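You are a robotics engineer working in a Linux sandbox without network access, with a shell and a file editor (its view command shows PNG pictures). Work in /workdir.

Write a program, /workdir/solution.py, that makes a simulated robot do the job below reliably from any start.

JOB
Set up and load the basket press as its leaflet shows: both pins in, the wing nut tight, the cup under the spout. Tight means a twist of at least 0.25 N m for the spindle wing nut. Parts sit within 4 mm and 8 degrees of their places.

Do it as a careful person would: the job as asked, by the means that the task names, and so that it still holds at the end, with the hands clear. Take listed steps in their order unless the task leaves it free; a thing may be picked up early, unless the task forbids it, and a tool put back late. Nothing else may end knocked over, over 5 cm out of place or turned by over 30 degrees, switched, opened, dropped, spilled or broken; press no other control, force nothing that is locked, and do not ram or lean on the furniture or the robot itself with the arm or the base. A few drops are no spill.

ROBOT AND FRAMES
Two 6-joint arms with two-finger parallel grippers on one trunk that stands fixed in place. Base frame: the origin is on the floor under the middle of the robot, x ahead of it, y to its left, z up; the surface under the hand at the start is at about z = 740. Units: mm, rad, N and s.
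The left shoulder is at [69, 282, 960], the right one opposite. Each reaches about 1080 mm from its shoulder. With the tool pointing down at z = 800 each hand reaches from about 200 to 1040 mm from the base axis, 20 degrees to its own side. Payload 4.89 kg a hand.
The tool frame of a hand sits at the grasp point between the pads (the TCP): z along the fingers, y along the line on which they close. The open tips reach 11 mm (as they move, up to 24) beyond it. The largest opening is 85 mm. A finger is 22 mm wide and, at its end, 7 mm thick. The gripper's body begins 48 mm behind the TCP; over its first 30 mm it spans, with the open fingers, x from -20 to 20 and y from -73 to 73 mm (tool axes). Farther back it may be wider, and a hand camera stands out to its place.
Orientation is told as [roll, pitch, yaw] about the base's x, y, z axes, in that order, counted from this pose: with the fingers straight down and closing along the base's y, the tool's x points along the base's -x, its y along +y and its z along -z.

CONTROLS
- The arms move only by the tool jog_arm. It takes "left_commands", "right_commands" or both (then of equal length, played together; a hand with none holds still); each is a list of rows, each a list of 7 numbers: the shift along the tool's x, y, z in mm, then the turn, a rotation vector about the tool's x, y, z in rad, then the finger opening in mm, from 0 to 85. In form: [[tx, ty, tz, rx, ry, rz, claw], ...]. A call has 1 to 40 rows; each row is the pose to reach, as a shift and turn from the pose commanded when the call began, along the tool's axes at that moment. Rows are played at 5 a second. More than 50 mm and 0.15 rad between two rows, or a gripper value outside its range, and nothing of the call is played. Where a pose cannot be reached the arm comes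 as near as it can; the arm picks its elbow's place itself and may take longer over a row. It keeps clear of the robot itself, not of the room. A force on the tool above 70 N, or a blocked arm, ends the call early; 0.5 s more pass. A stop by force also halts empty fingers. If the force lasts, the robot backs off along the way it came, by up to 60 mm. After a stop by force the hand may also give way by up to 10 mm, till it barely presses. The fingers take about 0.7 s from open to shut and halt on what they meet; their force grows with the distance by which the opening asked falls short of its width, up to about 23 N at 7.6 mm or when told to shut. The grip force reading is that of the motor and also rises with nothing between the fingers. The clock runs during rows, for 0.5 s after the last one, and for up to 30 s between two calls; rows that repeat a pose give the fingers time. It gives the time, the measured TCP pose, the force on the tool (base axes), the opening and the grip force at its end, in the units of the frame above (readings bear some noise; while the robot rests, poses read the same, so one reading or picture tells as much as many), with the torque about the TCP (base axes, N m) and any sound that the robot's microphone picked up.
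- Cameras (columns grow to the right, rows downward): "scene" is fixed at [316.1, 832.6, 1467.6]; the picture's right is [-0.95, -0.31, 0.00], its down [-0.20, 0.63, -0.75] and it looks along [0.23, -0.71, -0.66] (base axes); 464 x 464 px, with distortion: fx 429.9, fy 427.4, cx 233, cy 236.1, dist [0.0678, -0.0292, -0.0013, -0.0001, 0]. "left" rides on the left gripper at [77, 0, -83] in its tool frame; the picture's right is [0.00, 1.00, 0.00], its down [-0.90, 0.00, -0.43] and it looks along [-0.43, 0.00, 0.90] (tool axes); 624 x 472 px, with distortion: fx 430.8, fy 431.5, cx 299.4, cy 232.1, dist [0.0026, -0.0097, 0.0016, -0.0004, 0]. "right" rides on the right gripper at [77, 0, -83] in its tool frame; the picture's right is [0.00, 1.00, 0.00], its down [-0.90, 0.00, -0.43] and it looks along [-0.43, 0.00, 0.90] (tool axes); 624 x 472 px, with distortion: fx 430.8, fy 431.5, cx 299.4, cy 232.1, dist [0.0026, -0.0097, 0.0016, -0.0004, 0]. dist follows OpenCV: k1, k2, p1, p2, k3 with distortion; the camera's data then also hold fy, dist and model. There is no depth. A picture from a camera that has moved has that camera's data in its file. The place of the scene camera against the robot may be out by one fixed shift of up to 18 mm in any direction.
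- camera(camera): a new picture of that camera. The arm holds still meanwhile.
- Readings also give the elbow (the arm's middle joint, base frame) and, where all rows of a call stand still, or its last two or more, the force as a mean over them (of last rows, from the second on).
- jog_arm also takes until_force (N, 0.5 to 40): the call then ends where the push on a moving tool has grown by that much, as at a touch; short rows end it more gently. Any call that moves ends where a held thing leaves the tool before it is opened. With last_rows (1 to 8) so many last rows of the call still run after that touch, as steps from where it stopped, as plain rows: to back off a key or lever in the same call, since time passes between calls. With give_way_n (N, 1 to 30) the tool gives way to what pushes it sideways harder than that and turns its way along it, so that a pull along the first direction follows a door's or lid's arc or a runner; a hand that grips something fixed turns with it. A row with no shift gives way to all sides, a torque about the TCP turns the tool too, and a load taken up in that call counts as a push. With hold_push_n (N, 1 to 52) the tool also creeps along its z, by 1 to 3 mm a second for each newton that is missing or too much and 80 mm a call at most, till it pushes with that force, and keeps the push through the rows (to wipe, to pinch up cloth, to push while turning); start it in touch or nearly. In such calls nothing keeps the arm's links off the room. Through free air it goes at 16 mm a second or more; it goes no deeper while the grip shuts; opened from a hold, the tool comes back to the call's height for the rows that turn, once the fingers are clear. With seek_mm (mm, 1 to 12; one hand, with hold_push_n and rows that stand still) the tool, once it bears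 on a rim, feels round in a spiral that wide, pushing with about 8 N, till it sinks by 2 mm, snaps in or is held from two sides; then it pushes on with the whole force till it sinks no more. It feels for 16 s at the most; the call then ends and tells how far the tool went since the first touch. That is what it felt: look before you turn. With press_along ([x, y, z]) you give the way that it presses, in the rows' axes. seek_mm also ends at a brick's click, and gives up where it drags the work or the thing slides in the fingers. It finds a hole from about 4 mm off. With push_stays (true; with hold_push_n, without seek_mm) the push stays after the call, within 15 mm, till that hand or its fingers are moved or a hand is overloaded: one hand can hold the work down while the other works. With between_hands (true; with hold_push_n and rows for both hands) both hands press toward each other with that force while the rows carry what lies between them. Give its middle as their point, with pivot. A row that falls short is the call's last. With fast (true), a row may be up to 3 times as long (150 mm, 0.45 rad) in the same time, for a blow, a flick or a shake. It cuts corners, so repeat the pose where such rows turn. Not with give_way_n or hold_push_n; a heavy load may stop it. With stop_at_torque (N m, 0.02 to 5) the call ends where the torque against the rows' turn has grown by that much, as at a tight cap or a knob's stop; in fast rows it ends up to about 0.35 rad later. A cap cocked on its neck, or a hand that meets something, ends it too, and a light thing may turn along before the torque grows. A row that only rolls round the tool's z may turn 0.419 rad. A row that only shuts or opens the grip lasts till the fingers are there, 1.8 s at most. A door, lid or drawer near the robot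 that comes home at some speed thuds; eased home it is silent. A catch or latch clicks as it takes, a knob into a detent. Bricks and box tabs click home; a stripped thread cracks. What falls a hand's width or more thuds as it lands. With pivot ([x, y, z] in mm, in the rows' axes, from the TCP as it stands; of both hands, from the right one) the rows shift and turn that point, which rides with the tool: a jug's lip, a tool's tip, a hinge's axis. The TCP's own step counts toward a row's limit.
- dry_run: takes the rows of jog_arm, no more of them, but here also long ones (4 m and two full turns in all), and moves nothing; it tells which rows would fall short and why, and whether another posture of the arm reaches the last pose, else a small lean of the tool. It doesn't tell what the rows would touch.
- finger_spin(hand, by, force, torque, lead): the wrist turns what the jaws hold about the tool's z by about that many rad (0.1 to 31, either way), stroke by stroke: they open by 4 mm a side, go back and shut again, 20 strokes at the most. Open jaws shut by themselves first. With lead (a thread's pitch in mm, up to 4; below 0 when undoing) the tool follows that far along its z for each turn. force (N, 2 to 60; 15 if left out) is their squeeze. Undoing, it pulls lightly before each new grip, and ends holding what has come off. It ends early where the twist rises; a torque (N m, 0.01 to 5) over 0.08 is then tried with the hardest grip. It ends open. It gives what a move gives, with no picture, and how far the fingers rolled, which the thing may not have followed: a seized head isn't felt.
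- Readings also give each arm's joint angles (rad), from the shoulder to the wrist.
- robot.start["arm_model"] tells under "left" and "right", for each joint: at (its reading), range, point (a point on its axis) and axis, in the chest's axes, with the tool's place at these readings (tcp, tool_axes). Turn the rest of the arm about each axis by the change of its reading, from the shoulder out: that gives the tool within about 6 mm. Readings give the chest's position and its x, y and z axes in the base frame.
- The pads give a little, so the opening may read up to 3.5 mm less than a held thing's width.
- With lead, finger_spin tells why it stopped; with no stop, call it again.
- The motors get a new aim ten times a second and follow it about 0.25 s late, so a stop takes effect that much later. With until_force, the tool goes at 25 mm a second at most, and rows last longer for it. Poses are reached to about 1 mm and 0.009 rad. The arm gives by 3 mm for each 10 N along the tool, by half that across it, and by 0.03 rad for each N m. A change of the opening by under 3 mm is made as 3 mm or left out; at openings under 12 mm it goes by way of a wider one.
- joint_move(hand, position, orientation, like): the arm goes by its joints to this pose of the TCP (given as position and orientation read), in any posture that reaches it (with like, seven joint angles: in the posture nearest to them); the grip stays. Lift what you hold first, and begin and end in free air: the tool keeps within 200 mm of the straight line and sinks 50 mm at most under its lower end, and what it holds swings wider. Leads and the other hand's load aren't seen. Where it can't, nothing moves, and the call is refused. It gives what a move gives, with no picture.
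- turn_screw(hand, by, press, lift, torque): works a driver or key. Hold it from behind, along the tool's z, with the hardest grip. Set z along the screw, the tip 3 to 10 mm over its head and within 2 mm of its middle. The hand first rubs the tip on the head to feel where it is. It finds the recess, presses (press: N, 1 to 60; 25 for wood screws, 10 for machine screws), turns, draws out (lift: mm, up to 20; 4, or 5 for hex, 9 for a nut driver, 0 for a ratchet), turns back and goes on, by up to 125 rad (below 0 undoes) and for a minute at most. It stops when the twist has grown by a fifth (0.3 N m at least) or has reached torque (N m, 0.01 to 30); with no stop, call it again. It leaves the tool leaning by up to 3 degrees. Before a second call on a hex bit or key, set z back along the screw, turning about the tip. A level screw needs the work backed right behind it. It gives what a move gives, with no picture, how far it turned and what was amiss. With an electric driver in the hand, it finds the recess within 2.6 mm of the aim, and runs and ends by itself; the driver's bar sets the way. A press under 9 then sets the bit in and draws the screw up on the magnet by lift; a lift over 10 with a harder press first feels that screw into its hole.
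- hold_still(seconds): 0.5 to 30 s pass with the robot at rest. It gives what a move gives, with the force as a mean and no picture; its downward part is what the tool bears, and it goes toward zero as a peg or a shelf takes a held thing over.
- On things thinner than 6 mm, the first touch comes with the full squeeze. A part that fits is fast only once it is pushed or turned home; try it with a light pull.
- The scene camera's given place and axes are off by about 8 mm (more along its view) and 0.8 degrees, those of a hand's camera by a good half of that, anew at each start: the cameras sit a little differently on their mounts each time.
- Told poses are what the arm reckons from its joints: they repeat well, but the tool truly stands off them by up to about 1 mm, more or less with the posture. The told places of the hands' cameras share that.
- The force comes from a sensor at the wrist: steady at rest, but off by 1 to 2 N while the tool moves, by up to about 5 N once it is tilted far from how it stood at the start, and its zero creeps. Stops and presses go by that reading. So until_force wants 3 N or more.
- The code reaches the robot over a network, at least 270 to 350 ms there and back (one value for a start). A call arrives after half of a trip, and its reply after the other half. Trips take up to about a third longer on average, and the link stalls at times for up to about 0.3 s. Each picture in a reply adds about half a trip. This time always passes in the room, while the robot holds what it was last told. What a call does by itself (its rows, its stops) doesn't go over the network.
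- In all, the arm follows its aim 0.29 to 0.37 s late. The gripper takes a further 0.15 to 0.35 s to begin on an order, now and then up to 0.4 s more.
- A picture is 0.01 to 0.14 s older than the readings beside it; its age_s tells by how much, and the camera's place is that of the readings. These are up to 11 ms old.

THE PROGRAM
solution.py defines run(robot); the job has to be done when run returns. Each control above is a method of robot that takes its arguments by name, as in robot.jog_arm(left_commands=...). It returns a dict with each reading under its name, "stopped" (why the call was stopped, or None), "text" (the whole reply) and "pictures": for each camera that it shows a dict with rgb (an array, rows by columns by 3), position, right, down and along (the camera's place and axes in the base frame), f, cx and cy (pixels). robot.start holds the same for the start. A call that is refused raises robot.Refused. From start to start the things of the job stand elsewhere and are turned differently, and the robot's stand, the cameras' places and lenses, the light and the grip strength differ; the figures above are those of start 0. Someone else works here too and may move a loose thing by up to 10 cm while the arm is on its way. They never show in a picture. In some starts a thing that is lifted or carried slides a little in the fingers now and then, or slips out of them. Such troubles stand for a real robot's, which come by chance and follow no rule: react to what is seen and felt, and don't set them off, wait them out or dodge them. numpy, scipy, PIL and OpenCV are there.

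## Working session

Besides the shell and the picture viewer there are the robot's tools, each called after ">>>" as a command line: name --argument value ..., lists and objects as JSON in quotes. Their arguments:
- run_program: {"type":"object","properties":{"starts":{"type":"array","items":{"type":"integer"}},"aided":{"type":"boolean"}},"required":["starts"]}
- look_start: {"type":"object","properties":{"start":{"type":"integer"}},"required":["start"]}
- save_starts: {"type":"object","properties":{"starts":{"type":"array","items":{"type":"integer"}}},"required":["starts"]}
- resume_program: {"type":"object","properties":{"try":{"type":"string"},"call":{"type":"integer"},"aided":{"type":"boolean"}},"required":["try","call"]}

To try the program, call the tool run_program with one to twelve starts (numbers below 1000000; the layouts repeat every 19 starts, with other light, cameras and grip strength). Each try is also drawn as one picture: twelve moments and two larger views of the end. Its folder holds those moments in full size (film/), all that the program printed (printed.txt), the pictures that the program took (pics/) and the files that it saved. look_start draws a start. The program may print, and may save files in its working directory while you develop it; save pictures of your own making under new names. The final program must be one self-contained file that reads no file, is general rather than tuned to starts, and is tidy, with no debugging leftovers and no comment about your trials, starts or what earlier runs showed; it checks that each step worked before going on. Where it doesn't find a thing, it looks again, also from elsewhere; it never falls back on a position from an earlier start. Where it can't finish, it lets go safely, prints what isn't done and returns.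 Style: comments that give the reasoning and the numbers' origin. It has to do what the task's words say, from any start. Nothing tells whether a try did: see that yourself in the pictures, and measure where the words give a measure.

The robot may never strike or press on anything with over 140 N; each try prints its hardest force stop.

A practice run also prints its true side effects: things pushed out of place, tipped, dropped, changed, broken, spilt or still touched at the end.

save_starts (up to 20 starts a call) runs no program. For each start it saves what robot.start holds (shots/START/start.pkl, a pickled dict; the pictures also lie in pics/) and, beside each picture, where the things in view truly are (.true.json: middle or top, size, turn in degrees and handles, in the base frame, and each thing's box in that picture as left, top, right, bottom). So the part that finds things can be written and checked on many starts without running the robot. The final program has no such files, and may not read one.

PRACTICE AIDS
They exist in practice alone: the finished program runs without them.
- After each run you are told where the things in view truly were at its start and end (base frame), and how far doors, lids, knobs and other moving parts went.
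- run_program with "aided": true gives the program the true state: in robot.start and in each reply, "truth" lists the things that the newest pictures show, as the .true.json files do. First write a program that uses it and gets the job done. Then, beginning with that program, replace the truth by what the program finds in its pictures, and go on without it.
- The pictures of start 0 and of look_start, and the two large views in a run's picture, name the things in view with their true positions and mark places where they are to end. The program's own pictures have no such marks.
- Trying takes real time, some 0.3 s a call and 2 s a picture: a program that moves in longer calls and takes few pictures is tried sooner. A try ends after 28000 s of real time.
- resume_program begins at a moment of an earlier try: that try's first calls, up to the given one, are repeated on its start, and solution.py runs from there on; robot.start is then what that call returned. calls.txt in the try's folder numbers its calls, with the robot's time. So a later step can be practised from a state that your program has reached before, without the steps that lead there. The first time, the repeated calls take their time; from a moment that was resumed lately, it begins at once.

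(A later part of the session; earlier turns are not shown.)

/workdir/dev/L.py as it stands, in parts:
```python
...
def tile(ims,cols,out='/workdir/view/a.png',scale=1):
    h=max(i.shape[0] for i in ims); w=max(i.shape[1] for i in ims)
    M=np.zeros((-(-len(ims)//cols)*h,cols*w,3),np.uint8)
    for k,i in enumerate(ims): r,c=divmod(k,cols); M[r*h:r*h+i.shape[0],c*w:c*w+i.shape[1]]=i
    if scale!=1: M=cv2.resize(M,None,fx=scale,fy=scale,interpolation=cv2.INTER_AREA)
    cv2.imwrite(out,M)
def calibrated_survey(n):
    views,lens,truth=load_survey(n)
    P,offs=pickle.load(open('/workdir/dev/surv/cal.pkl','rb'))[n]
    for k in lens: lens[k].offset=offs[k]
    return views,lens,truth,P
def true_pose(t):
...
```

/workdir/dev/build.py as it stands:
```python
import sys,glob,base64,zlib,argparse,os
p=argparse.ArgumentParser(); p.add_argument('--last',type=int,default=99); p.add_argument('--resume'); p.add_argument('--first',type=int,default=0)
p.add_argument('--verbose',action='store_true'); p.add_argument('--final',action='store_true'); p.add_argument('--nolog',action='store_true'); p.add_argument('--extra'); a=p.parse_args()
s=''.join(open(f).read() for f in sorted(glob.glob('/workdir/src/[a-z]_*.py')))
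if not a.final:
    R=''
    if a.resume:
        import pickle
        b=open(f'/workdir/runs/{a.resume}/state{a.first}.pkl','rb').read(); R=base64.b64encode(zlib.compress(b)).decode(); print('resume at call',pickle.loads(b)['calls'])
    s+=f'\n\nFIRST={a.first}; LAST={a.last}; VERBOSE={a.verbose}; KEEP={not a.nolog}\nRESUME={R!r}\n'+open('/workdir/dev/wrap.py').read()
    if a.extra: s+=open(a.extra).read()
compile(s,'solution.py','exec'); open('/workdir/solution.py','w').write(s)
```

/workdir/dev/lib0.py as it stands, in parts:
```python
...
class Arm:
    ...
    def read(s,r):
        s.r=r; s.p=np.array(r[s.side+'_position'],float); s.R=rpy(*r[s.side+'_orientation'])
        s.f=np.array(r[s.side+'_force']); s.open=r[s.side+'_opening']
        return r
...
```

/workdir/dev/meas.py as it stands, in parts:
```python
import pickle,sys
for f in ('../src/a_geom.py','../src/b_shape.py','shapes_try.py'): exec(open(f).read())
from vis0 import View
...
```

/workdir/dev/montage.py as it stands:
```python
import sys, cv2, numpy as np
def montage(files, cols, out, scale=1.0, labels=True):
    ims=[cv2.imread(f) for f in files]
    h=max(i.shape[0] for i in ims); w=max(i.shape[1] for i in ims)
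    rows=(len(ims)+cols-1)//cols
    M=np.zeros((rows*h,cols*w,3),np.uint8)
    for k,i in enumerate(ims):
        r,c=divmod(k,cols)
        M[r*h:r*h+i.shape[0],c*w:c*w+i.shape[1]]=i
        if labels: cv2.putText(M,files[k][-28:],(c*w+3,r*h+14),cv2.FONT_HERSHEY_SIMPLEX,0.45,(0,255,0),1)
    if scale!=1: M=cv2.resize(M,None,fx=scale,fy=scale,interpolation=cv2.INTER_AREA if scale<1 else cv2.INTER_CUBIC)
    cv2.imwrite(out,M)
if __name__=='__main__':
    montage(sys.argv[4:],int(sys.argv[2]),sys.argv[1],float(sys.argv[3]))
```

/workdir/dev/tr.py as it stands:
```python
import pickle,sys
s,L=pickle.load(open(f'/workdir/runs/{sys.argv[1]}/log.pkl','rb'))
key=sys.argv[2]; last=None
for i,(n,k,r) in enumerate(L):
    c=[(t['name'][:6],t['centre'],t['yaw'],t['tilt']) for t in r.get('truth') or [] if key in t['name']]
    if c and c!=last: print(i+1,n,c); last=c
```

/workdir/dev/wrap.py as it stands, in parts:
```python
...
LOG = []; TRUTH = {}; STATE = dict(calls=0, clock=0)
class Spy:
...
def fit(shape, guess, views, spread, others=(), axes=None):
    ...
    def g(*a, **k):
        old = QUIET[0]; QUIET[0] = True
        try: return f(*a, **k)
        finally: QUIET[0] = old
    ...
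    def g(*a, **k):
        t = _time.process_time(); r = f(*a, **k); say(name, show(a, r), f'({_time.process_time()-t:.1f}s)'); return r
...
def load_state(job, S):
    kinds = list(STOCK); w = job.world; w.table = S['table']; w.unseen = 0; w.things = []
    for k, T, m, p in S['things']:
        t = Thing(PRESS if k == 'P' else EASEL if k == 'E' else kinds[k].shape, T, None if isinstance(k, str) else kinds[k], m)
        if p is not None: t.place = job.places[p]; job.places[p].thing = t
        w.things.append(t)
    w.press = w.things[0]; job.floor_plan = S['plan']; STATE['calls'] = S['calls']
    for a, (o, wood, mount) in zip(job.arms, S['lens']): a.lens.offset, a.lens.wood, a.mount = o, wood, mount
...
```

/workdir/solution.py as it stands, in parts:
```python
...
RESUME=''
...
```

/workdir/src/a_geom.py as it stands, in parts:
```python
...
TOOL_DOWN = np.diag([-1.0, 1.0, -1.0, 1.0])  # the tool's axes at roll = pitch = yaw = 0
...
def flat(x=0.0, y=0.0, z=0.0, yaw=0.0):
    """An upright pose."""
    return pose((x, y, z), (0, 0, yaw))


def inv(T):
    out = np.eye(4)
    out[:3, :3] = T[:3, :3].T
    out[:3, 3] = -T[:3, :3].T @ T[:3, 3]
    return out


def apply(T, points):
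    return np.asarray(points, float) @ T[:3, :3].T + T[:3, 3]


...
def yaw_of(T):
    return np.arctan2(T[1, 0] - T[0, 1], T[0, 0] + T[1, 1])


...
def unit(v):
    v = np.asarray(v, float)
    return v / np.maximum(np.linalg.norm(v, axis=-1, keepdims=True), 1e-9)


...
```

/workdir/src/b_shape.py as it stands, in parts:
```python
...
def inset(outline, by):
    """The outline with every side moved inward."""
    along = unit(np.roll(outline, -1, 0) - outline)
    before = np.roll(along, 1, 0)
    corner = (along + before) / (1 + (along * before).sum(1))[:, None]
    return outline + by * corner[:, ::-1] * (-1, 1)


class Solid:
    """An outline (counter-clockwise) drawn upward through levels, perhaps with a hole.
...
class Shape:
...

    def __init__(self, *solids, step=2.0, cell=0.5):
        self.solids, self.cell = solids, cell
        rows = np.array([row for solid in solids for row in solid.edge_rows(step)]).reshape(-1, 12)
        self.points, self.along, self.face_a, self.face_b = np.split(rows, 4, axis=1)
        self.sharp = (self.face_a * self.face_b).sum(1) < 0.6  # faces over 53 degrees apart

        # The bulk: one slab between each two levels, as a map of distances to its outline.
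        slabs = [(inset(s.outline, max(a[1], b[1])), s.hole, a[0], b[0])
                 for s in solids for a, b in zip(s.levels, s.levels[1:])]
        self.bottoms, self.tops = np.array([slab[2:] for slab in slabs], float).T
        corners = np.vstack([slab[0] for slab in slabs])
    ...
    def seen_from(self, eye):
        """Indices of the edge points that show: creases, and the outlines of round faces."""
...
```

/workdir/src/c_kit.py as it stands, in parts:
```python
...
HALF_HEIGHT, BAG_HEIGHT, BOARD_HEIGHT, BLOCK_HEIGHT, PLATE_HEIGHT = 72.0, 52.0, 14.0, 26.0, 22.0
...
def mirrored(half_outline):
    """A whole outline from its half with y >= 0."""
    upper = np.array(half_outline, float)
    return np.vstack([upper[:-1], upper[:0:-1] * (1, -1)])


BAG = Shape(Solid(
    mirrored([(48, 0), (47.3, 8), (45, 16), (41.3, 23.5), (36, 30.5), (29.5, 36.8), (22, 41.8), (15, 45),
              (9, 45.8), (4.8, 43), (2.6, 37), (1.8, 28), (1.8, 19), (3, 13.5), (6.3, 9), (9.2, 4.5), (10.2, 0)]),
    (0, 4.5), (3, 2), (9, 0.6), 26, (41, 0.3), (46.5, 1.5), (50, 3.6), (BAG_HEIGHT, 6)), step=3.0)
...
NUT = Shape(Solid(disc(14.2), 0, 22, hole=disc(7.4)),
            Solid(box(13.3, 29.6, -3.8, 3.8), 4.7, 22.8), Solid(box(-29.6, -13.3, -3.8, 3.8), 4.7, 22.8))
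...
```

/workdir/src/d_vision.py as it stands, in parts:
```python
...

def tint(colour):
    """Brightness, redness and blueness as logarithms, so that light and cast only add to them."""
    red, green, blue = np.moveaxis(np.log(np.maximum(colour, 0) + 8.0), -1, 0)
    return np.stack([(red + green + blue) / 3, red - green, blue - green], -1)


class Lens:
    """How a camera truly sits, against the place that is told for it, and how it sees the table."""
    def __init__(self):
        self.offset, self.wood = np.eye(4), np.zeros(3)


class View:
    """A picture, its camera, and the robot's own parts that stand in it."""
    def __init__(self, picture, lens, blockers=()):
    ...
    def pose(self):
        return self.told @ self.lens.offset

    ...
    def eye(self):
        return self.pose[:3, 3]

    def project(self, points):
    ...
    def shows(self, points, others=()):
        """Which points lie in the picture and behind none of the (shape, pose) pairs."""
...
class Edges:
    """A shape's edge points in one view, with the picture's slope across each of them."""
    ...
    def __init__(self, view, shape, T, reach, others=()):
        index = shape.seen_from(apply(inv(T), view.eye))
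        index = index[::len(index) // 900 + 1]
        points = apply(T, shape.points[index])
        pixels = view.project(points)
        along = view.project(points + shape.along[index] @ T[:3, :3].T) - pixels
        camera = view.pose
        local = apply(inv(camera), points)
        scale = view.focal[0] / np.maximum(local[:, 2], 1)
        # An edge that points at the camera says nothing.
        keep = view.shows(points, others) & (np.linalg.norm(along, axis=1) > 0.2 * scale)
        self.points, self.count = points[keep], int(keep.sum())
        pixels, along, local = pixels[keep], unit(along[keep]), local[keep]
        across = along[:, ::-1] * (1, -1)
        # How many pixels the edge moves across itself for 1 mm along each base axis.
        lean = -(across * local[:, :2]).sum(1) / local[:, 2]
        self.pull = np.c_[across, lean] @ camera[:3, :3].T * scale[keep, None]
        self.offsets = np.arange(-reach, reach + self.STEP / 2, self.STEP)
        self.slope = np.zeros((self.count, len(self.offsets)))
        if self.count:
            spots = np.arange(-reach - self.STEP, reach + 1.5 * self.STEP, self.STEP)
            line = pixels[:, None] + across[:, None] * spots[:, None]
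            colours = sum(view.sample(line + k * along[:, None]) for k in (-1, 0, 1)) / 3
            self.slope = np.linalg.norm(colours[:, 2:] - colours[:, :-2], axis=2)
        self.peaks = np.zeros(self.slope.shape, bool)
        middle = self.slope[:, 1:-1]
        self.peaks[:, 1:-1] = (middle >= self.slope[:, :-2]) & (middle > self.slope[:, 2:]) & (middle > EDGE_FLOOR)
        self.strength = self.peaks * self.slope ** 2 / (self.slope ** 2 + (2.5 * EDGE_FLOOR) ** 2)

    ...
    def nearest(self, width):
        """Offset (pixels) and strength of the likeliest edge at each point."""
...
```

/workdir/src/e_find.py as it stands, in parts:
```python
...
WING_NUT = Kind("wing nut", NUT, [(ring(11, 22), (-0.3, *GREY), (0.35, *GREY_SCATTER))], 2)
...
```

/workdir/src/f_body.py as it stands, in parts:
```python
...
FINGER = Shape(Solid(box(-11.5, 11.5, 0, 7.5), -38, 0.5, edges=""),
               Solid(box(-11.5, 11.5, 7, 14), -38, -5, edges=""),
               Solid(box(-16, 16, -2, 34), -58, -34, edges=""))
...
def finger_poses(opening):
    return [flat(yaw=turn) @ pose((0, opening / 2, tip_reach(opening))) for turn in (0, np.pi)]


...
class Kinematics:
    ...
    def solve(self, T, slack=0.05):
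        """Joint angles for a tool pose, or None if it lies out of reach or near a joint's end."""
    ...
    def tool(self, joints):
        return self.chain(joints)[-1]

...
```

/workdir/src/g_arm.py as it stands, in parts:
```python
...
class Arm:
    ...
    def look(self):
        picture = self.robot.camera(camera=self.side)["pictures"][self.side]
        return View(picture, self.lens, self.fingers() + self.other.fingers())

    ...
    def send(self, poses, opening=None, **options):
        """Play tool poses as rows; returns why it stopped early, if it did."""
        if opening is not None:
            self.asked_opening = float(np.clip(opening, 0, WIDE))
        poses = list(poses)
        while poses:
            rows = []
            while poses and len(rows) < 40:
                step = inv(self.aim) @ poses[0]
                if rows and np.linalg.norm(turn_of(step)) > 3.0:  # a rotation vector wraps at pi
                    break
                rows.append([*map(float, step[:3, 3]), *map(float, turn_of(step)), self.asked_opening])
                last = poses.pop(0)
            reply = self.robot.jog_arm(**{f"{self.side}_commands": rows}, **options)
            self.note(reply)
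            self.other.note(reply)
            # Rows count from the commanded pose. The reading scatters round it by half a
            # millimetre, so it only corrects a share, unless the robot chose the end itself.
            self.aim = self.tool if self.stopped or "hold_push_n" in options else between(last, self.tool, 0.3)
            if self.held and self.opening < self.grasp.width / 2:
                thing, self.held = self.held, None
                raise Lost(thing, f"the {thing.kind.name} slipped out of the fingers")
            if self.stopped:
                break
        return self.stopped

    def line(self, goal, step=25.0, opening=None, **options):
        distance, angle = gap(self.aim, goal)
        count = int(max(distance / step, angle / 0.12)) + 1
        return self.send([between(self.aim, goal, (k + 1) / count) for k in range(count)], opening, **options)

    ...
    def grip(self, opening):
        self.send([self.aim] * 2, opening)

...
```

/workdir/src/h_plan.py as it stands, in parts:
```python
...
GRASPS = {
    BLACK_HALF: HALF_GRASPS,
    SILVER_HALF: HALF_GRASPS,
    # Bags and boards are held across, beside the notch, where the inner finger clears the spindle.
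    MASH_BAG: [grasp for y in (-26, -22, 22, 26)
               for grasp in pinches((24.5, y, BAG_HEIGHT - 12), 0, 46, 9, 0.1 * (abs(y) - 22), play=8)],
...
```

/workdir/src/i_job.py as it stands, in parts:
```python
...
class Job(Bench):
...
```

View /workdir/view/a.png

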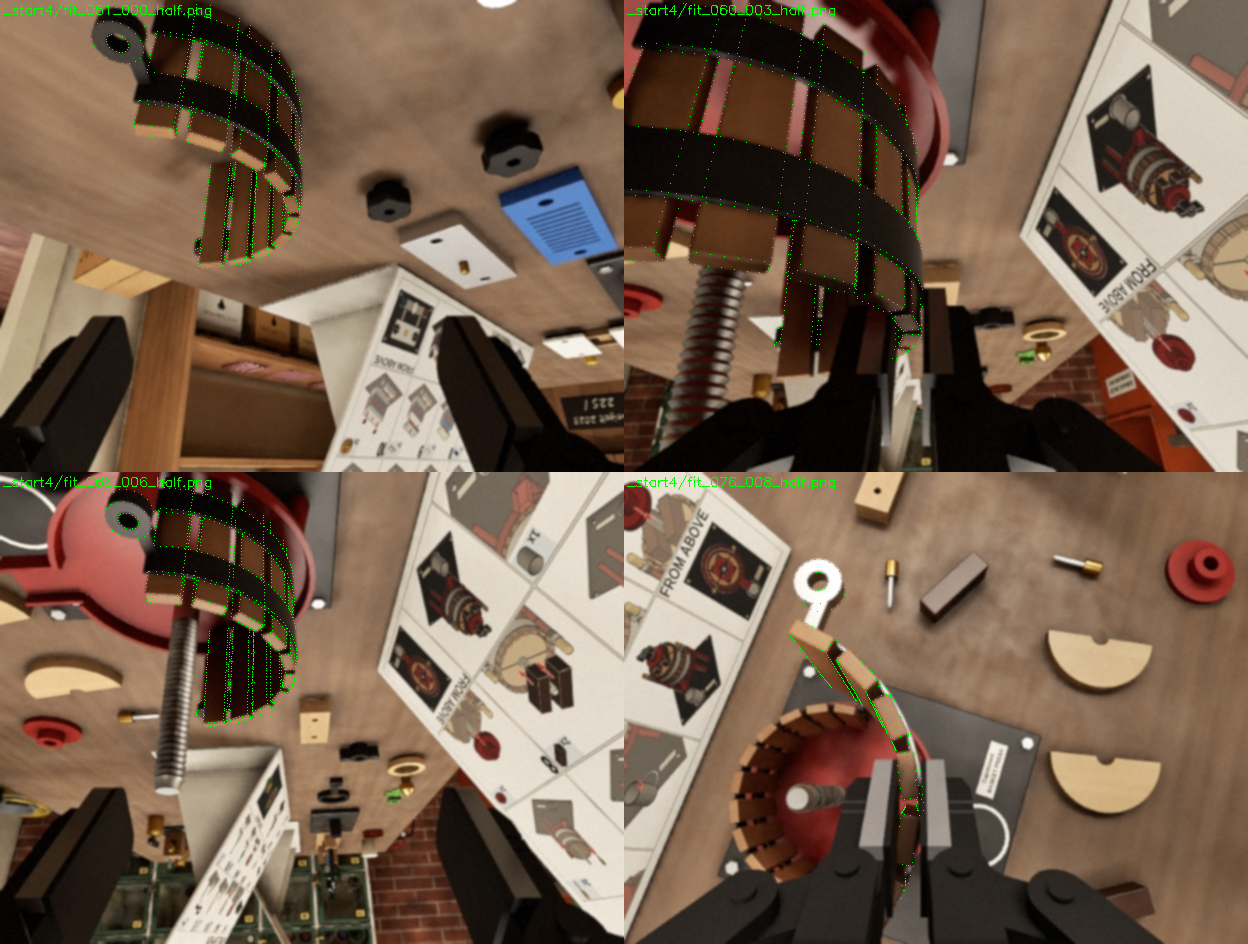

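```bash
cd /workdir; python dev/montage.py view/a.png 3 0.85 $(ls runs/010_start3/fit_*bag.png | grep -v -e 135 -e 162 | head -12)
```

```text
(no output)
```

View /workdir/view/a.png

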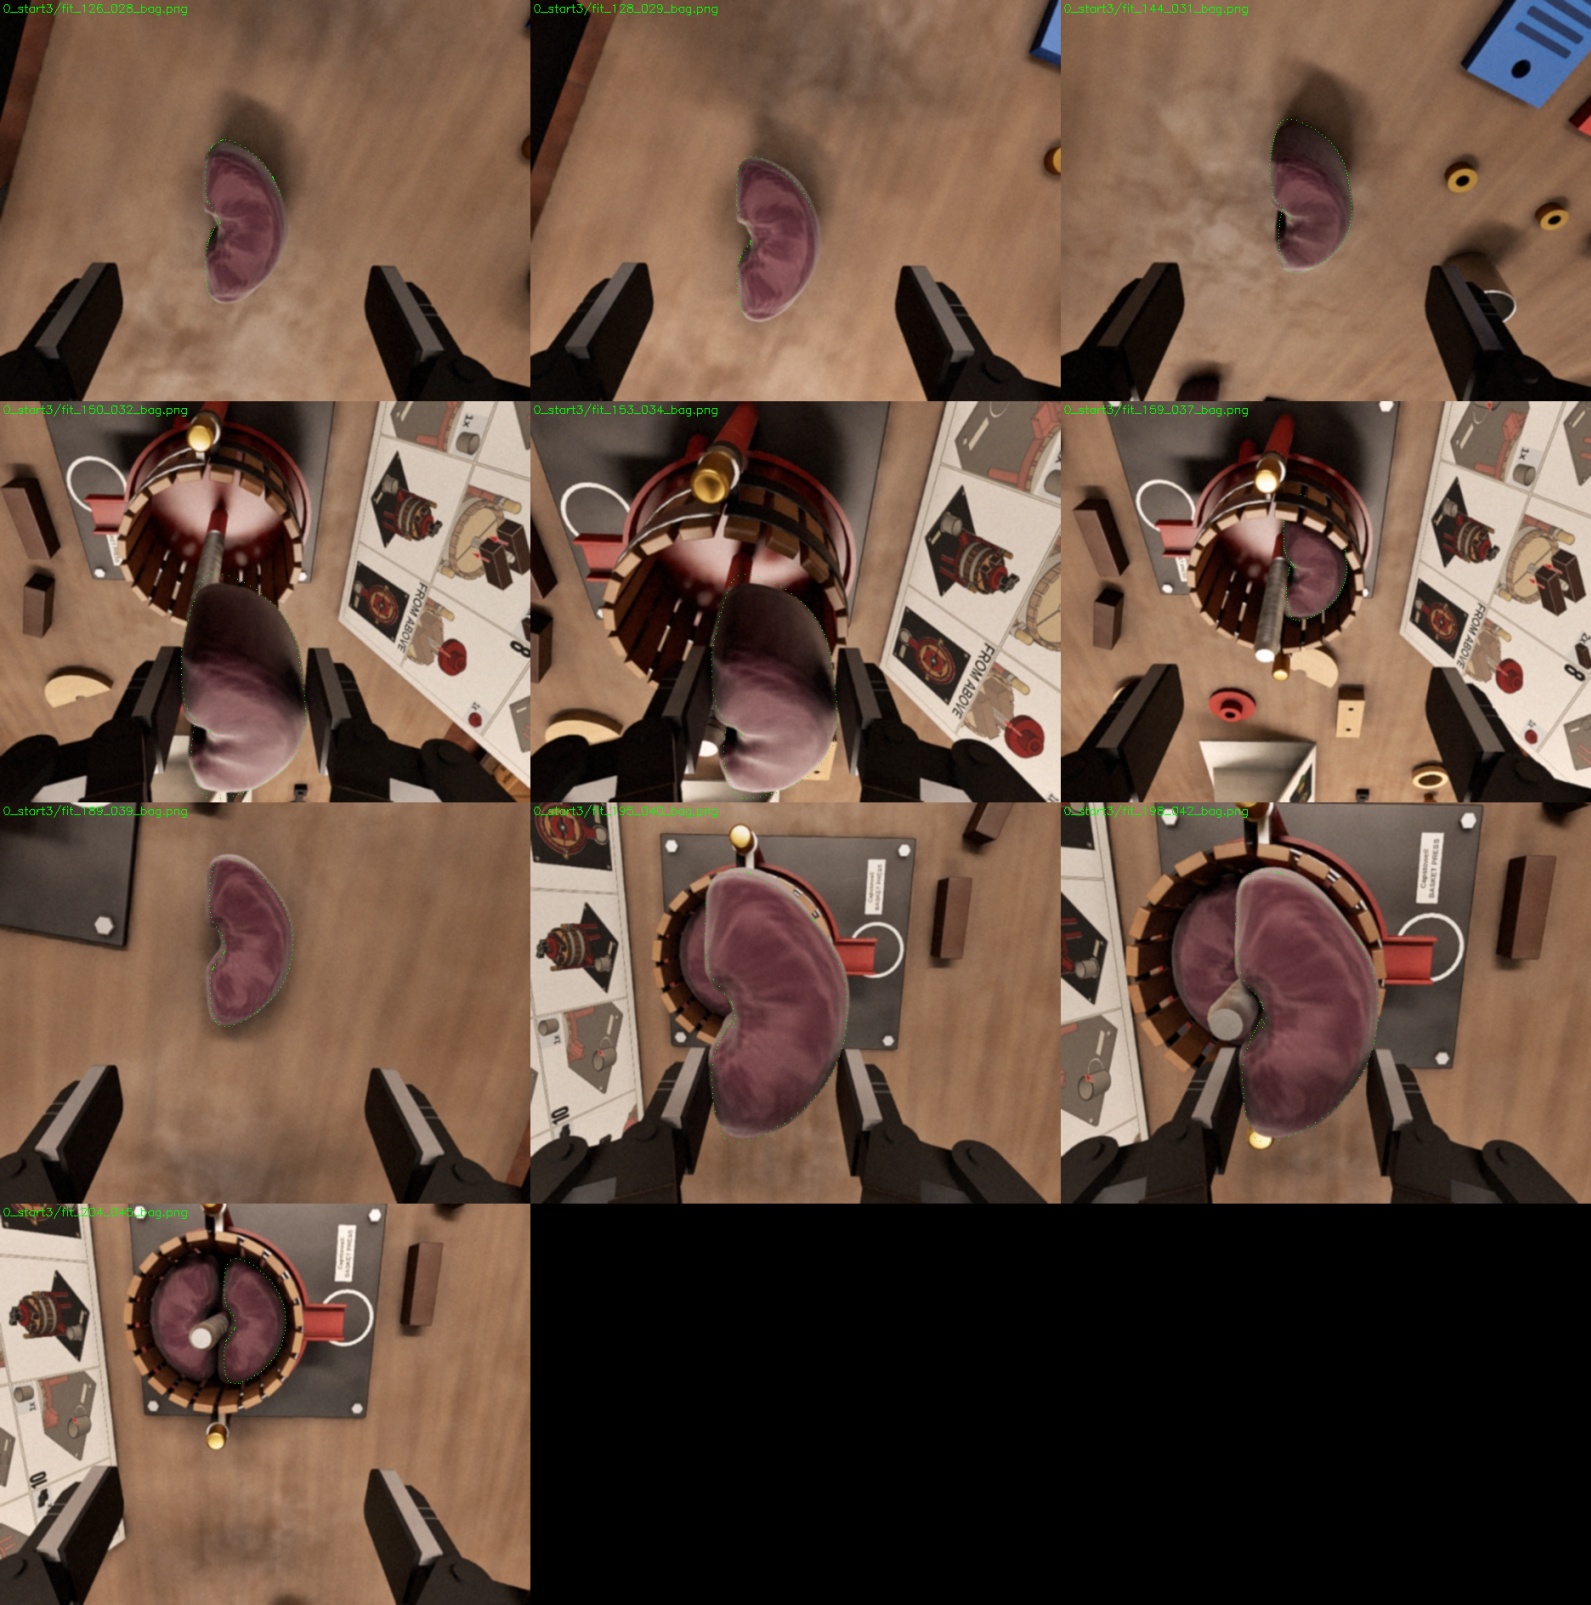

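```bash
cd /workdir; cat >> dev/L.py <<'E'
def run_views(name):
    """(call number, view, truth) of every picture in a run, with the run's calibration."""
    s,L=pickle.load(open(f'/workdir/runs/{name}/log.pkl','rb')); S=pickle.load(open(sorted(glob.glob(f'/workdir/runs/{name}/state*.pkl'))[0],'rb'))
    lens={}
    for side,(o,w,m) in zip(('left','right'),S['lens']): lens[side]=Lens(); lens[side].offset,lens[side].wood=o,w
    out=[]; last=s
    for i,(n,k,r) in enumerate(L):
        if n=='camera':
            side=k['camera']; fs=[]
            for h in ('left','right'):
                T=pose(last[h+'_position'],Rotation.from_euler('xyz',last[h+'_orientation']).as_rotvec())@TOOL_DOWN
                fs+=[(FINGER,T@F) for F in finger_poses(min(85,last[h+'_opening']))]
                if h==side: tool=T
            v=View(r['pictures'][side],lens[side],fs); v.tool=tool; v.raw=r['pictures'][side]['rgb']; v.side=side
            out.append((i+1,v,r.get('truth')))
        else: last=r
    return out,S
E
cat > dev/b1.py <<'E'
exec(open('/workdir/dev/L.py').read())
V,S=run_views('010_start3'); ims=[]
for n,v,tr in V:
    if n in (126,144,189,150,195,159):
        bags=[t for t in tr if t['name']=='mash bag']
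        t=min(bags,key=lambda t:np.linalg.norm(v.tool[:3,3]-t['centre']))
        T=true_pose(t); T[2,3]=t['centre'][2]-26-(.7 if t['centre'][2]<770 else 0)
        c=v.project(apply(T,BAG.middle)); r=int(60*430/np.linalg.norm(v.eye-apply(T,BAG.middle)))
        sc=520/(2*r); M=np.array([[sc,0,260-sc*c[0]],[0,sc,260-sc*c[1]]])
        im=cv2.warpAffine(np.asarray(v.raw)[...,::-1],M,(520,520),flags=cv2.INTER_CUBIC); im=np.clip(im*1.4,0,255).astype(np.uint8)
        for p in v.project(apply(T,BAG.points[BAG.seen_from(apply(inv(T),v.eye))])): cv2.circle(im,tuple(np.rint(M@[*p,1]).astype(int).tolist()),1,(0,255,0),-1)
        ims.append(im)
tile(ims,3)
E
python dev/b1.py; python dev/tr.py 010_start3 board | awk '$1>200' | cut -c1-150
```

```text
211 jog_arm [('half-m', [658.0, -96.0, 836.0], -35.0, 0), ('half-m', [414.0, -173.0, 747.0], 24.0, 0)]
212 jog_arm [('half-m', [660.0, 109.0, 961.0], -90.0, 0), ('half-m', [414.0, -173.0, 747.0], 24.0, 0)]
214 jog_arm [('half-m', [660.0, 111.0, 961.0], -90.0, 0), ('half-m', [414.0, -173.0, 747.0], 24.0, 0)]
215 jog_arm [('half-m', [661.0, 111.0, 891.0], -90.0, 0), ('half-m', [414.0, -173.0, 747.0], 24.0, 0)]
217 jog_arm [('half-m', [661.0, 111.0, 891.0], -90.0, 1), ('half-m', [414.0, -173.0, 747.0], 24.0, 0)]
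218 jog_arm [('half-m', [661.0, 111.0, 883.0], -90.0, 1), ('half-m', [414.0, -173.0, 747.0], 24.0, 0)]
219 jog_arm [('half-m', [661.0, 112.0, 865.0], -89.0, 0), ('half-m', [414.0, -173.0, 747.0], 24.0, 0)]
228 jog_arm [('half-m', [661.0, 112.0, 865.0], -89.0, 0), ('half-m', [414.0, -173.0, 747.0], 25.0, 0)]
229 jog_arm [('half-m', [661.0, 112.0, 865.0], -89.0, 0), ('half-m', [413.0, -173.0, 836.0], 25.0, 0)]
230 jog_arm [('half-m', [661.0, 112.0, 865.0], -89.0, 0), ('half-m', [610.0, 110.0, 961.0], 90.0, 0)]
231 camera [('half-m', [661.0, 112.0, 865.0], -89.0, 0), ('half-m', [609.0, 110.0, 961.0], 90.0, 0)]
232 jog_arm [('half-m', [661.0, 112.0, 865.0], -89.0, 0), ('half-m', [610.0, 111.0, 962.0], 90.0, 0)]
233 jog_arm [('half-m', [661.0, 112.0, 865.0], -89.0, 0), ('half-m', [610.0, 110.0, 891.0], 89.0, 1)]
235 jog_arm [('half-m', [661.0, 112.0, 865.0], -89.0, 0), ('half-m', [609.0, 111.0, 892.0], 89.0, 2)]
236 jog_arm [('half-m', [661.0, 112.0, 865.0], -89.0, 0), ('half-m', [609.0, 111.0, 884.0], 89.0, 2)]
237 jog_arm [('half-m', [661.0, 112.0, 865.0], -89.0, 0), ('half-m', [609.0, 112.0, 865.0], 88.0, 0)]
```

View /workdir/view/a.png

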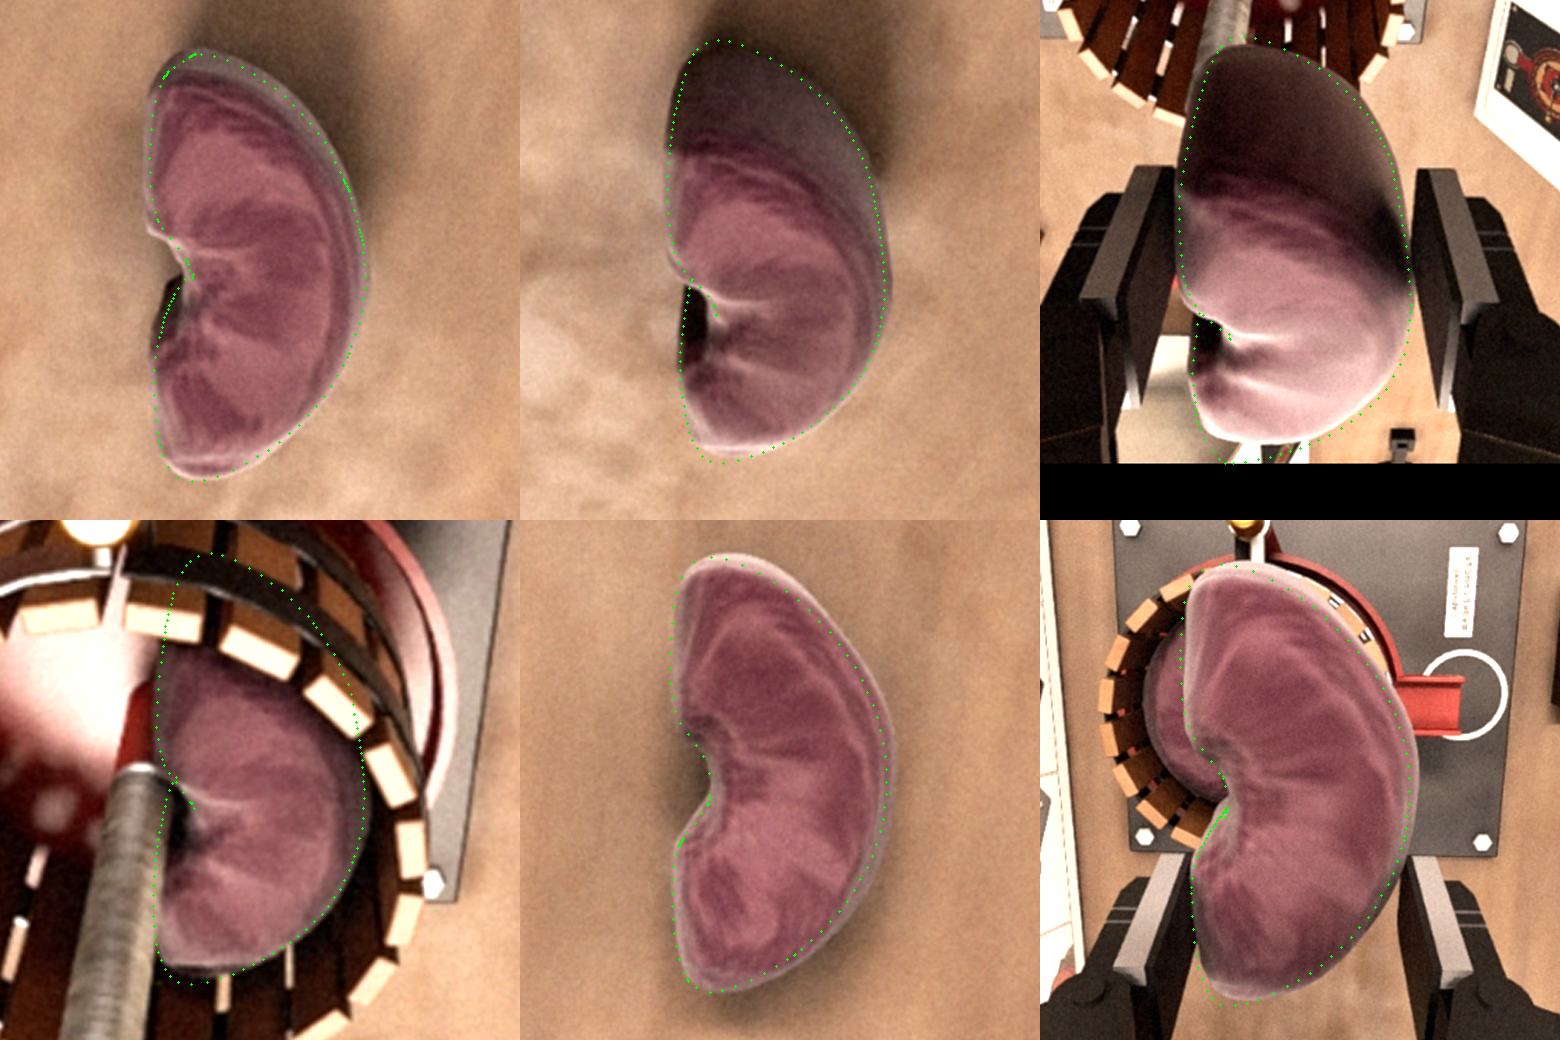

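```bash
cd /workdir; python - <<'E'
p='src/b_shape.py'; s=open(p).read()
s=s.replace('''    def __init__(self, *solids, step=2.0, cell=0.5):
        self.solids, self.cell = solids, cell
''','''    def __init__(self, *solids, step=2.0, cell=0.5, by_hue=False):
        self.solids, self.cell, self.by_hue = solids, cell, by_hue
''')
open(p,'w').write(s)
p='src/d_vision.py'; s=open(p).read()
s=s.replace('''            self.slope = np.linalg.norm(colours[:, 2:]''','''            if shape.by_hue:
                colours = tint(colours) * HUE_WEIGHTS
            self.slope = np.linalg.norm(colours[:, 2:]''')
s=s.replace('''

def tint(colour):''','''HUE_WEIGHTS = (25, 0, 150)  # turn a tint into about as many grey levels


def tint(colour):''',1)
open(p,'w').write(s)
E
cat > dev/b2.py <<'E'
exec(open('/workdir/dev/L.py').read())
from scipy.optimize import least_squares
data=[]
V,S=run_views('010_start3')
for n,v,tr in V:
    for t in tr or []:
        if t['name']=='mash bag' and t['centre'][2]==766 and np.linalg.norm(v.eye-t['centre'])<420:
            T=true_pose(t); T[2,3]=S['table']
            if v.shows(apply(T,BAG.points[::20])).mean()>.95: data.append((v,T,('r',tuple(t['centre'])),3))
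print(len(data))
for n in (0,1,3,4,5,6,7,8,10,11,12,13,14,15,16):
    views,lens,truth,P=calibrated_survey(n)
    for t in truth:
        if t['name']=='mash bag':
            T=true_pose(t); T[2,3]=P[2,3]
            for v in views:
                if v.lens is not lens['scene'] and v.shows(apply(T,BAG.points[::20])).mean()>.99: data.append((v,T,(n,tuple(t['centre'])),1))
    del views
print(len(data))
out0=np.array([(48, 0), (47.3, 8), (45, 16), (41.3, 23.5), (36, 30.5), (29.5, 36.8), (22, 41.8), (15, 45),(9, 45.8), (4.8, 43), (2.6, 37), (1.8, 28), (1.8, 19), (3, 13.5), (6.3, 9), (9.2, 4.5), (10.2, 0)],float)
Z=np.array([0,3,9,22,34,41,46.5,50,52]); ins=np.array([4.5,2,.6,0,0,.6,2,4.2,6.5])
def make(out,ins): return Shape(Solid(mirrored(out),*zip(Z,ins)),step=3.0,by_hue=True)
out=out0.copy()
for it in range(5):
    sh=make(out,ins); full=mirrored(out); nrm=(full-inset(full,1.0))[:len(out)]; nrm=unit(nrm); nrm[[0,-1],1]=0
    A=[];b=[];w=[]
    for v,T,key,wt in data:
        e=Edges(v,sh,T,4*wt**.7)
        if e.count<10: continue
        off,st=e.nearest(2*wt**.7); loc=apply(inv(T),e.points); q=np.c_[loc[:,0],abs(loc[:,1])]
        d=cdist(q,out); k=np.argsort(d,1)[:,:2]; dd=np.take_along_axis(d,k,1); ww=dd[:,::-1]/dd.sum(1,keepdims=True)
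        n3=np.einsum('ij,ijk->ik',ww,nrm[k]); n3[:,1]*=np.sign(loc[:,1]); g=(e.pull@T[:3,:2]*n3).sum(1)
        J=np.zeros((e.count,len(out)+len(Z))); np.put_along_axis(J,k,ww*g[:,None],1)
        for j in range(len(Z)): J[:,len(out)+j]=-g*np.interp(loc[:,2],Z,np.eye(len(Z))[j])
        A.append(J);b.append(off);w.append(st*wt/(1+(off/1.5/wt**.7)**2))
    A=np.vstack(A);b=np.concatenate(b);w=np.concatenate(w); m=A.shape[1]
    R=np.eye(m)*3; R[len(out)+3,len(out)+3]=1e5
    D=np.diff(np.eye(m),2,axis=0); D[len(out)-2:len(out)]=0
    x=np.linalg.solve(A.T@(A*w[:,None])+R+30*D.T@D,A.T@(w*b))
    out=out+nrm*x[:len(out),None]; ins=np.maximum(ins+x[len(out):],0)
    print(it,np.sqrt((w*b*b).sum()/w.sum()),x.round(1))
print([tuple(map(float,o.round(1))) for o in out],ins.round(1))
E
python dev/b2.py
```

```text
9
73
0 1.6526749046554514 [ 1.   1.1  1.3  1.5  1.5  1.4  1.   0.6  0.4  0.3  0.2  0.2  0.6  1.   1.3  1.3  1.2  0.7  0.3 -0.1 -0.   0.  -0.1 -0.   0.1  0.2]
1 1.14022156344802 [ 0.5  0.4  0.4  0.6  0.7  0.9  0.8  0.5  0.3  0.1  0.1  0.1  0.3  0.4  0.5  0.5  0.5  1.   0.6  0.1 -0.   0.1  0.   0.2  0.3  0.5]
2 1.0059590819387905 [ 0.2  0.2  0.2  0.2  0.3  0.4  0.4  0.3  0.2  0.1  0.1  0.1  0.1  0.2  0.2  0.1  0.1  0.9  0.6  0.1 -0.   0.1 -0.   0.2  0.3  0.4]
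3 0.9743217704334376 [ 0.2  0.1  0.1  0.2  0.1  0.2  0.3  0.2  0.1  0.1  0.1  0.1  0.1  0.1  0.2  0.1 -0.   0.7  0.5  0.1 -0.   0.1  0.1  0.2  0.3  0.3]
4 0.969486661256668 [ 0.1  0.   0.1  0.1  0.   0.1  0.1  0.  -0.   0.1  0.   0.   0.1  0.   0.1  0.   0.1  0.4  0.2  0.1 -0.   0.   0.   0.1  0.1  0.1]
[(50.0, 0.0), (49.2, 8.3), (47.0, 16.8), (43.4, 24.8), (38.0, 32.2), (31.3, 39.0), (23.2, 44.1), (15.4, 46.6), (8.7, 46.8), (4.3, 43.4), (2.1, 37.1), (1.2, 28.0), (0.6, 18.9), (1.4, 12.8), (4.4, 7.7), (7.4, 3.7), (8.4, 0.0)] [8.3 4.2 0.9 0.  0.4 0.6 2.6 5.3 8. ]
```

```bash
cd /workdir; python - <<'E'
p='src/c_kit.py'; s=open(p).read()
a=s.index('BAG = Shape('); b=s.index('BOARD = ')
s=s[:a]+'''# The cloth shines grey toward its outline, so that only the hue shows where a bag ends.
BAG = Shape(Solid(
    mirrored([(50, 0), (49.2, 8.3), (47, 16.8), (43.4, 24.8), (38, 32.2), (31.3, 39), (23.2, 44.1), (15.4, 46.6),
              (8.7, 46.8), (4.3, 43.4), (2.1, 37.1), (1.2, 28), (0.7, 19), (1.4, 12.8), (4.4, 7.7), (7.4, 3.7),
              (8.4, 0)]),
    (0, 8), (3, 4), (9, 0.9), 22, (41, 0.6), (46.5, 2.6), (50, 5.3), (BAG_HEIGHT, 8)), step=3.0, by_hue=True)
'''+s[b:]
open(p,'w').write(s)
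E
cat > dev/b3.py <<'E'
exec(open('/workdir/dev/L.py').read())
rng=np.random.default_rng(0)
for run in sys.argv[1:]:
  V,S=run_views(run)
  for W in ((25,0,150),(50,0,150),(40,60,120)):
    HUE_WEIGHTS=W; print(W)
    for n,v,tr in V:
        for t in tr or []:
            if t['name']=='mash bag' and t['centre'][2]!=832 and np.linalg.norm(v.eye-t['centre'])<260:
                T=true_pose(t); T[2,3]=t['centre'][2]-26+S['table']-740
                if v.shows(apply(T,BAG.points[::20])).mean()<.5: continue
                held=t['centre'][2]>770; res=[]
                for k in range(3):
                    G=T@flat(*rng.normal(size=2)*(1 if held else 2),0,rng.normal()*.03)
                    if held: F,s=fit(BAG,G,[v],(1.5,.7,1.5,.01,.05,.03),axes=v.tool@flat(z=10))
                    else: F,s=fit(BAG,G,[v],(3,3,.3,1e-5,1e-5,.08))
                    res.append(np.r_[apply(inv(T)@F,(25,0,26))-(25,0,26),np.degrees(yaw_of(inv(T)@F)),s])
                print(n,'held' if held else 'table',np.mean(res,0),np.std(res,0)[:4].max().round(2))
E
python dev/b3.py 010_start3
```

```text
(25, 0, 150)
126 table [-0.86  0.45 -0.01  0.6   0.31] 0.06
128 table [-0.88  0.13  0.    0.14  0.29] 0.1
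135 table [-0.23 -0.22  0.    0.12  0.36] 0.21
144 table [-0.1  -0.16 -0.01  1.21  0.31] 0.08
150 held [-0.24  0.49 -0.2   0.35  0.24] 0.74
153 held [-0.68  1.86  0.29  0.72  0.32] 1.18
189 table [ 0.56  0.   -0.01 -0.33  0.33] 0.12
195 held [ 0.45  0.75 -0.05 -0.44  0.23] 1.13
198 held [0.02 1.66 0.31 1.04 0.29] 1.24
(50, 0, 150)
126 table [-0.89  0.44 -0.01  0.84  0.39] 0.12
128 table [-0.87  0.33 -0.01  0.39  0.38] 0.16
135 table [-0.36 -0.15  0.03  0.09  0.44] 0.05
144 table [-0.01 -0.18 -0.02  1.4   0.38] 0.11
150 held [-0.51  0.64 -0.13  0.59  0.37] 0.66
153 held [-0.87  1.31  0.15  0.56  0.36] 0.4
189 table [ 0.59  0.14 -0.   -0.3   0.39] 0.08
195 held [ 0.37 -0.12  0.37 -1.07  0.36] 0.92
198 held [-0.51  0.92  1.05 -1.16  0.42] 0.22
(40, 60, 120)
126 table [-0.88  0.47 -0.01  0.9   0.32] 0.2
128 table [-0.78  0.19 -0.    0.22  0.3 ] 0.24
135 table [-0.32 -0.15  0.02  0.11  0.37] 0.05
144 table [ 0.04 -0.47 -0.03  1.39  0.32] 0.19
150 held [-0.6  -0.06 -0.23  0.54  0.33] 0.44
153 held [-0.72  1.4   0.08  0.41  0.34] 0.91
189 table [ 0.74 -0.02 -0.01 -0.77  0.3 ] 0.43
195 held [ 0.43  0.2   0.09 -0.32  0.37] 0.7
198 held [-0.46  0.32  0.82 -1.1   0.3 ] 2.42
```

```bash
cd /workdir; cat > dev/x_nut.py <<'E'

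def run(robot):
    start0 = pickle.loads(zlib.decompress(base64.b64decode(RESUME)))
    robot = Spy(robot)
    pic = dict(rgb=np.zeros((8, 8, 3)), f=1, cx=0, cy=0, right=(1, 0, 0), down=(0, 1, 0), along=(0, 0, 1), position=(0, 0, 0))
    robot.start = {**robot.start, **start0['start'], 'pictures': dict(left=pic, right=pic)}
    job = Job(robot); load_state(job, start0); arm = job.arms[1]; arm.asked_opening = 0
    def nut():
        r = LOG[-1][2]; print('      NUT', [(t['centre'], t['yaw'], t['tilt']) for t in r.get('truth') or [] if 'wing' in t['name']], 'j6', arm.joints[5])
    axis = (arm.tool @ inv(GRASPS[WING_NUT][2].tool)); c = np.array([634.8, 110, 0])
    def about(T, a): return flat(*c, a) @ flat(*-c) @ T
    T0 = arm.aim
    arm.send([about(T0, -a) for a in np.linspace(0.14, 1.54, 11)], hold_push_n=4, press_along=list(map(float, -T0[2, :3]))); nut()
    T0 = arm.aim
    arm.send([about(T0, -a) for a in np.linspace(0.14, 1.54, 11)], hold_push_n=4, press_along=list(map(float, -T0[2, :3]))); nut()
    arm.grip(70); nut()
    arm.look(); nut()
    z = arm.tool[2, 3]; yaw = yaw_of(arm.tool @ TOOL_DOWN)
    T = flat(c[0], c[1], z, yaw) @ TOOL_DOWN
    arm.line(T); nut()
    for k in range(4):
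        s = 1 if arm.joints[5] * arm.outward > 0 else 1
        T0 = arm.aim
        arm.send([T0 @ flat(yaw=-a) for a in np.linspace(0, np.pi, 9)[1:]], 70); nut()
        arm.grip(0); nut()
        T0 = arm.aim
        arm.send([T0 @ flat(yaw=a) for a in np.linspace(0, np.pi, 9)[1:]], stop_at_torque=0.3); nut()
        arm.grip(70); nut()
    arm.look()
    pickle.dump((robot.start, LOG), open('log.pkl', 'wb'))
E
sed -i 's/> 3.0:  # a rotation vector wraps at pi/> 3.1416:  # a rotation vector wraps at pi/' src/g_arm.py; python dev/build.py --verbose --resume 010_start3 --first 11 --extra dev/x_nut.py; grep "\[310" runs/010_start3/printed.txt | head -1; python - <<'E'
import pickle
s,L=pickle.load(open('/workdir/runs/010_start3/log.pkl','rb'))
print(L[309][2]['text'])
E
```

```text
resume at call 296
[310 778s]     jog_arm right 8 {'until_force': 4} [633.1 110.5 962.6] F [ 2.3 -1.9 -1.3] T [-0.11 -0.06 -0.03] op 28.1 36.8 stopped in row 8 (right hand): the force on the tool changed by as muc
clock: 778.5
left_position: [340.8, 600.2, 1138.6]
left_orientation: [-0.002, 0.0, -0.004]
left_force: [1.0, -0.1, -1.3]
left_wrist_torque: [0.03, 0.16, 0.0]
left_opening: 85.1
left_grasp_force: 0.2
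left_joint angles: [-0.984, -0.449, 0.0, 1.923, 1.473, 1.571, -0.988]
left_elbow: [-36.1, 262.0, 1343.1]
right_position: [633.1, 110.5, 962.6]
right_orientation: [-0.009, -0.211, 0.01]
right_force: [2.3, -1.9, -1.3]
right_wrist_torque: [-0.11, -0.06, -0.03]
right_opening: 28.1
right_grasp_force: 36.8
right_joint angles: [0.614, 0.658, 0.0, 1.208, 2.035, 1.696, 0.593]
right_elbow: [267.9, -265.1, 1296.0]
right joints allow a turn about the tool's z of: [2.443, -3.665]
chest position: [0.1, 0.2, 960.0]
chest axes: [[1.0, 0.0, -0.0001], [0.0, 1.0, 0.0], [0.0001, 0.0, 1.0]]
stopped in row 8 (right hand): the force on the tool changed by as much as was asked; the commanded pose now lies on the row's line, as far along as the tool got
```

```bash
cd /workdir; python - <<'E'
s=open('dev/x_nut.py').read()
i=s.rindex("np.linspace(0.14, 1.54, 11)"); s=s[:i]+"np.linspace(0.12, 0.6, 5)"+s[i+len("np.linspace(0.14, 1.54, 11)"):]
open('dev/x_nut.py','w').write(s)
E
python dev/build.py --verbose --resume 010_start3 --first 11 --extra dev/x_nut.py
```

```text
resume at call 296
```

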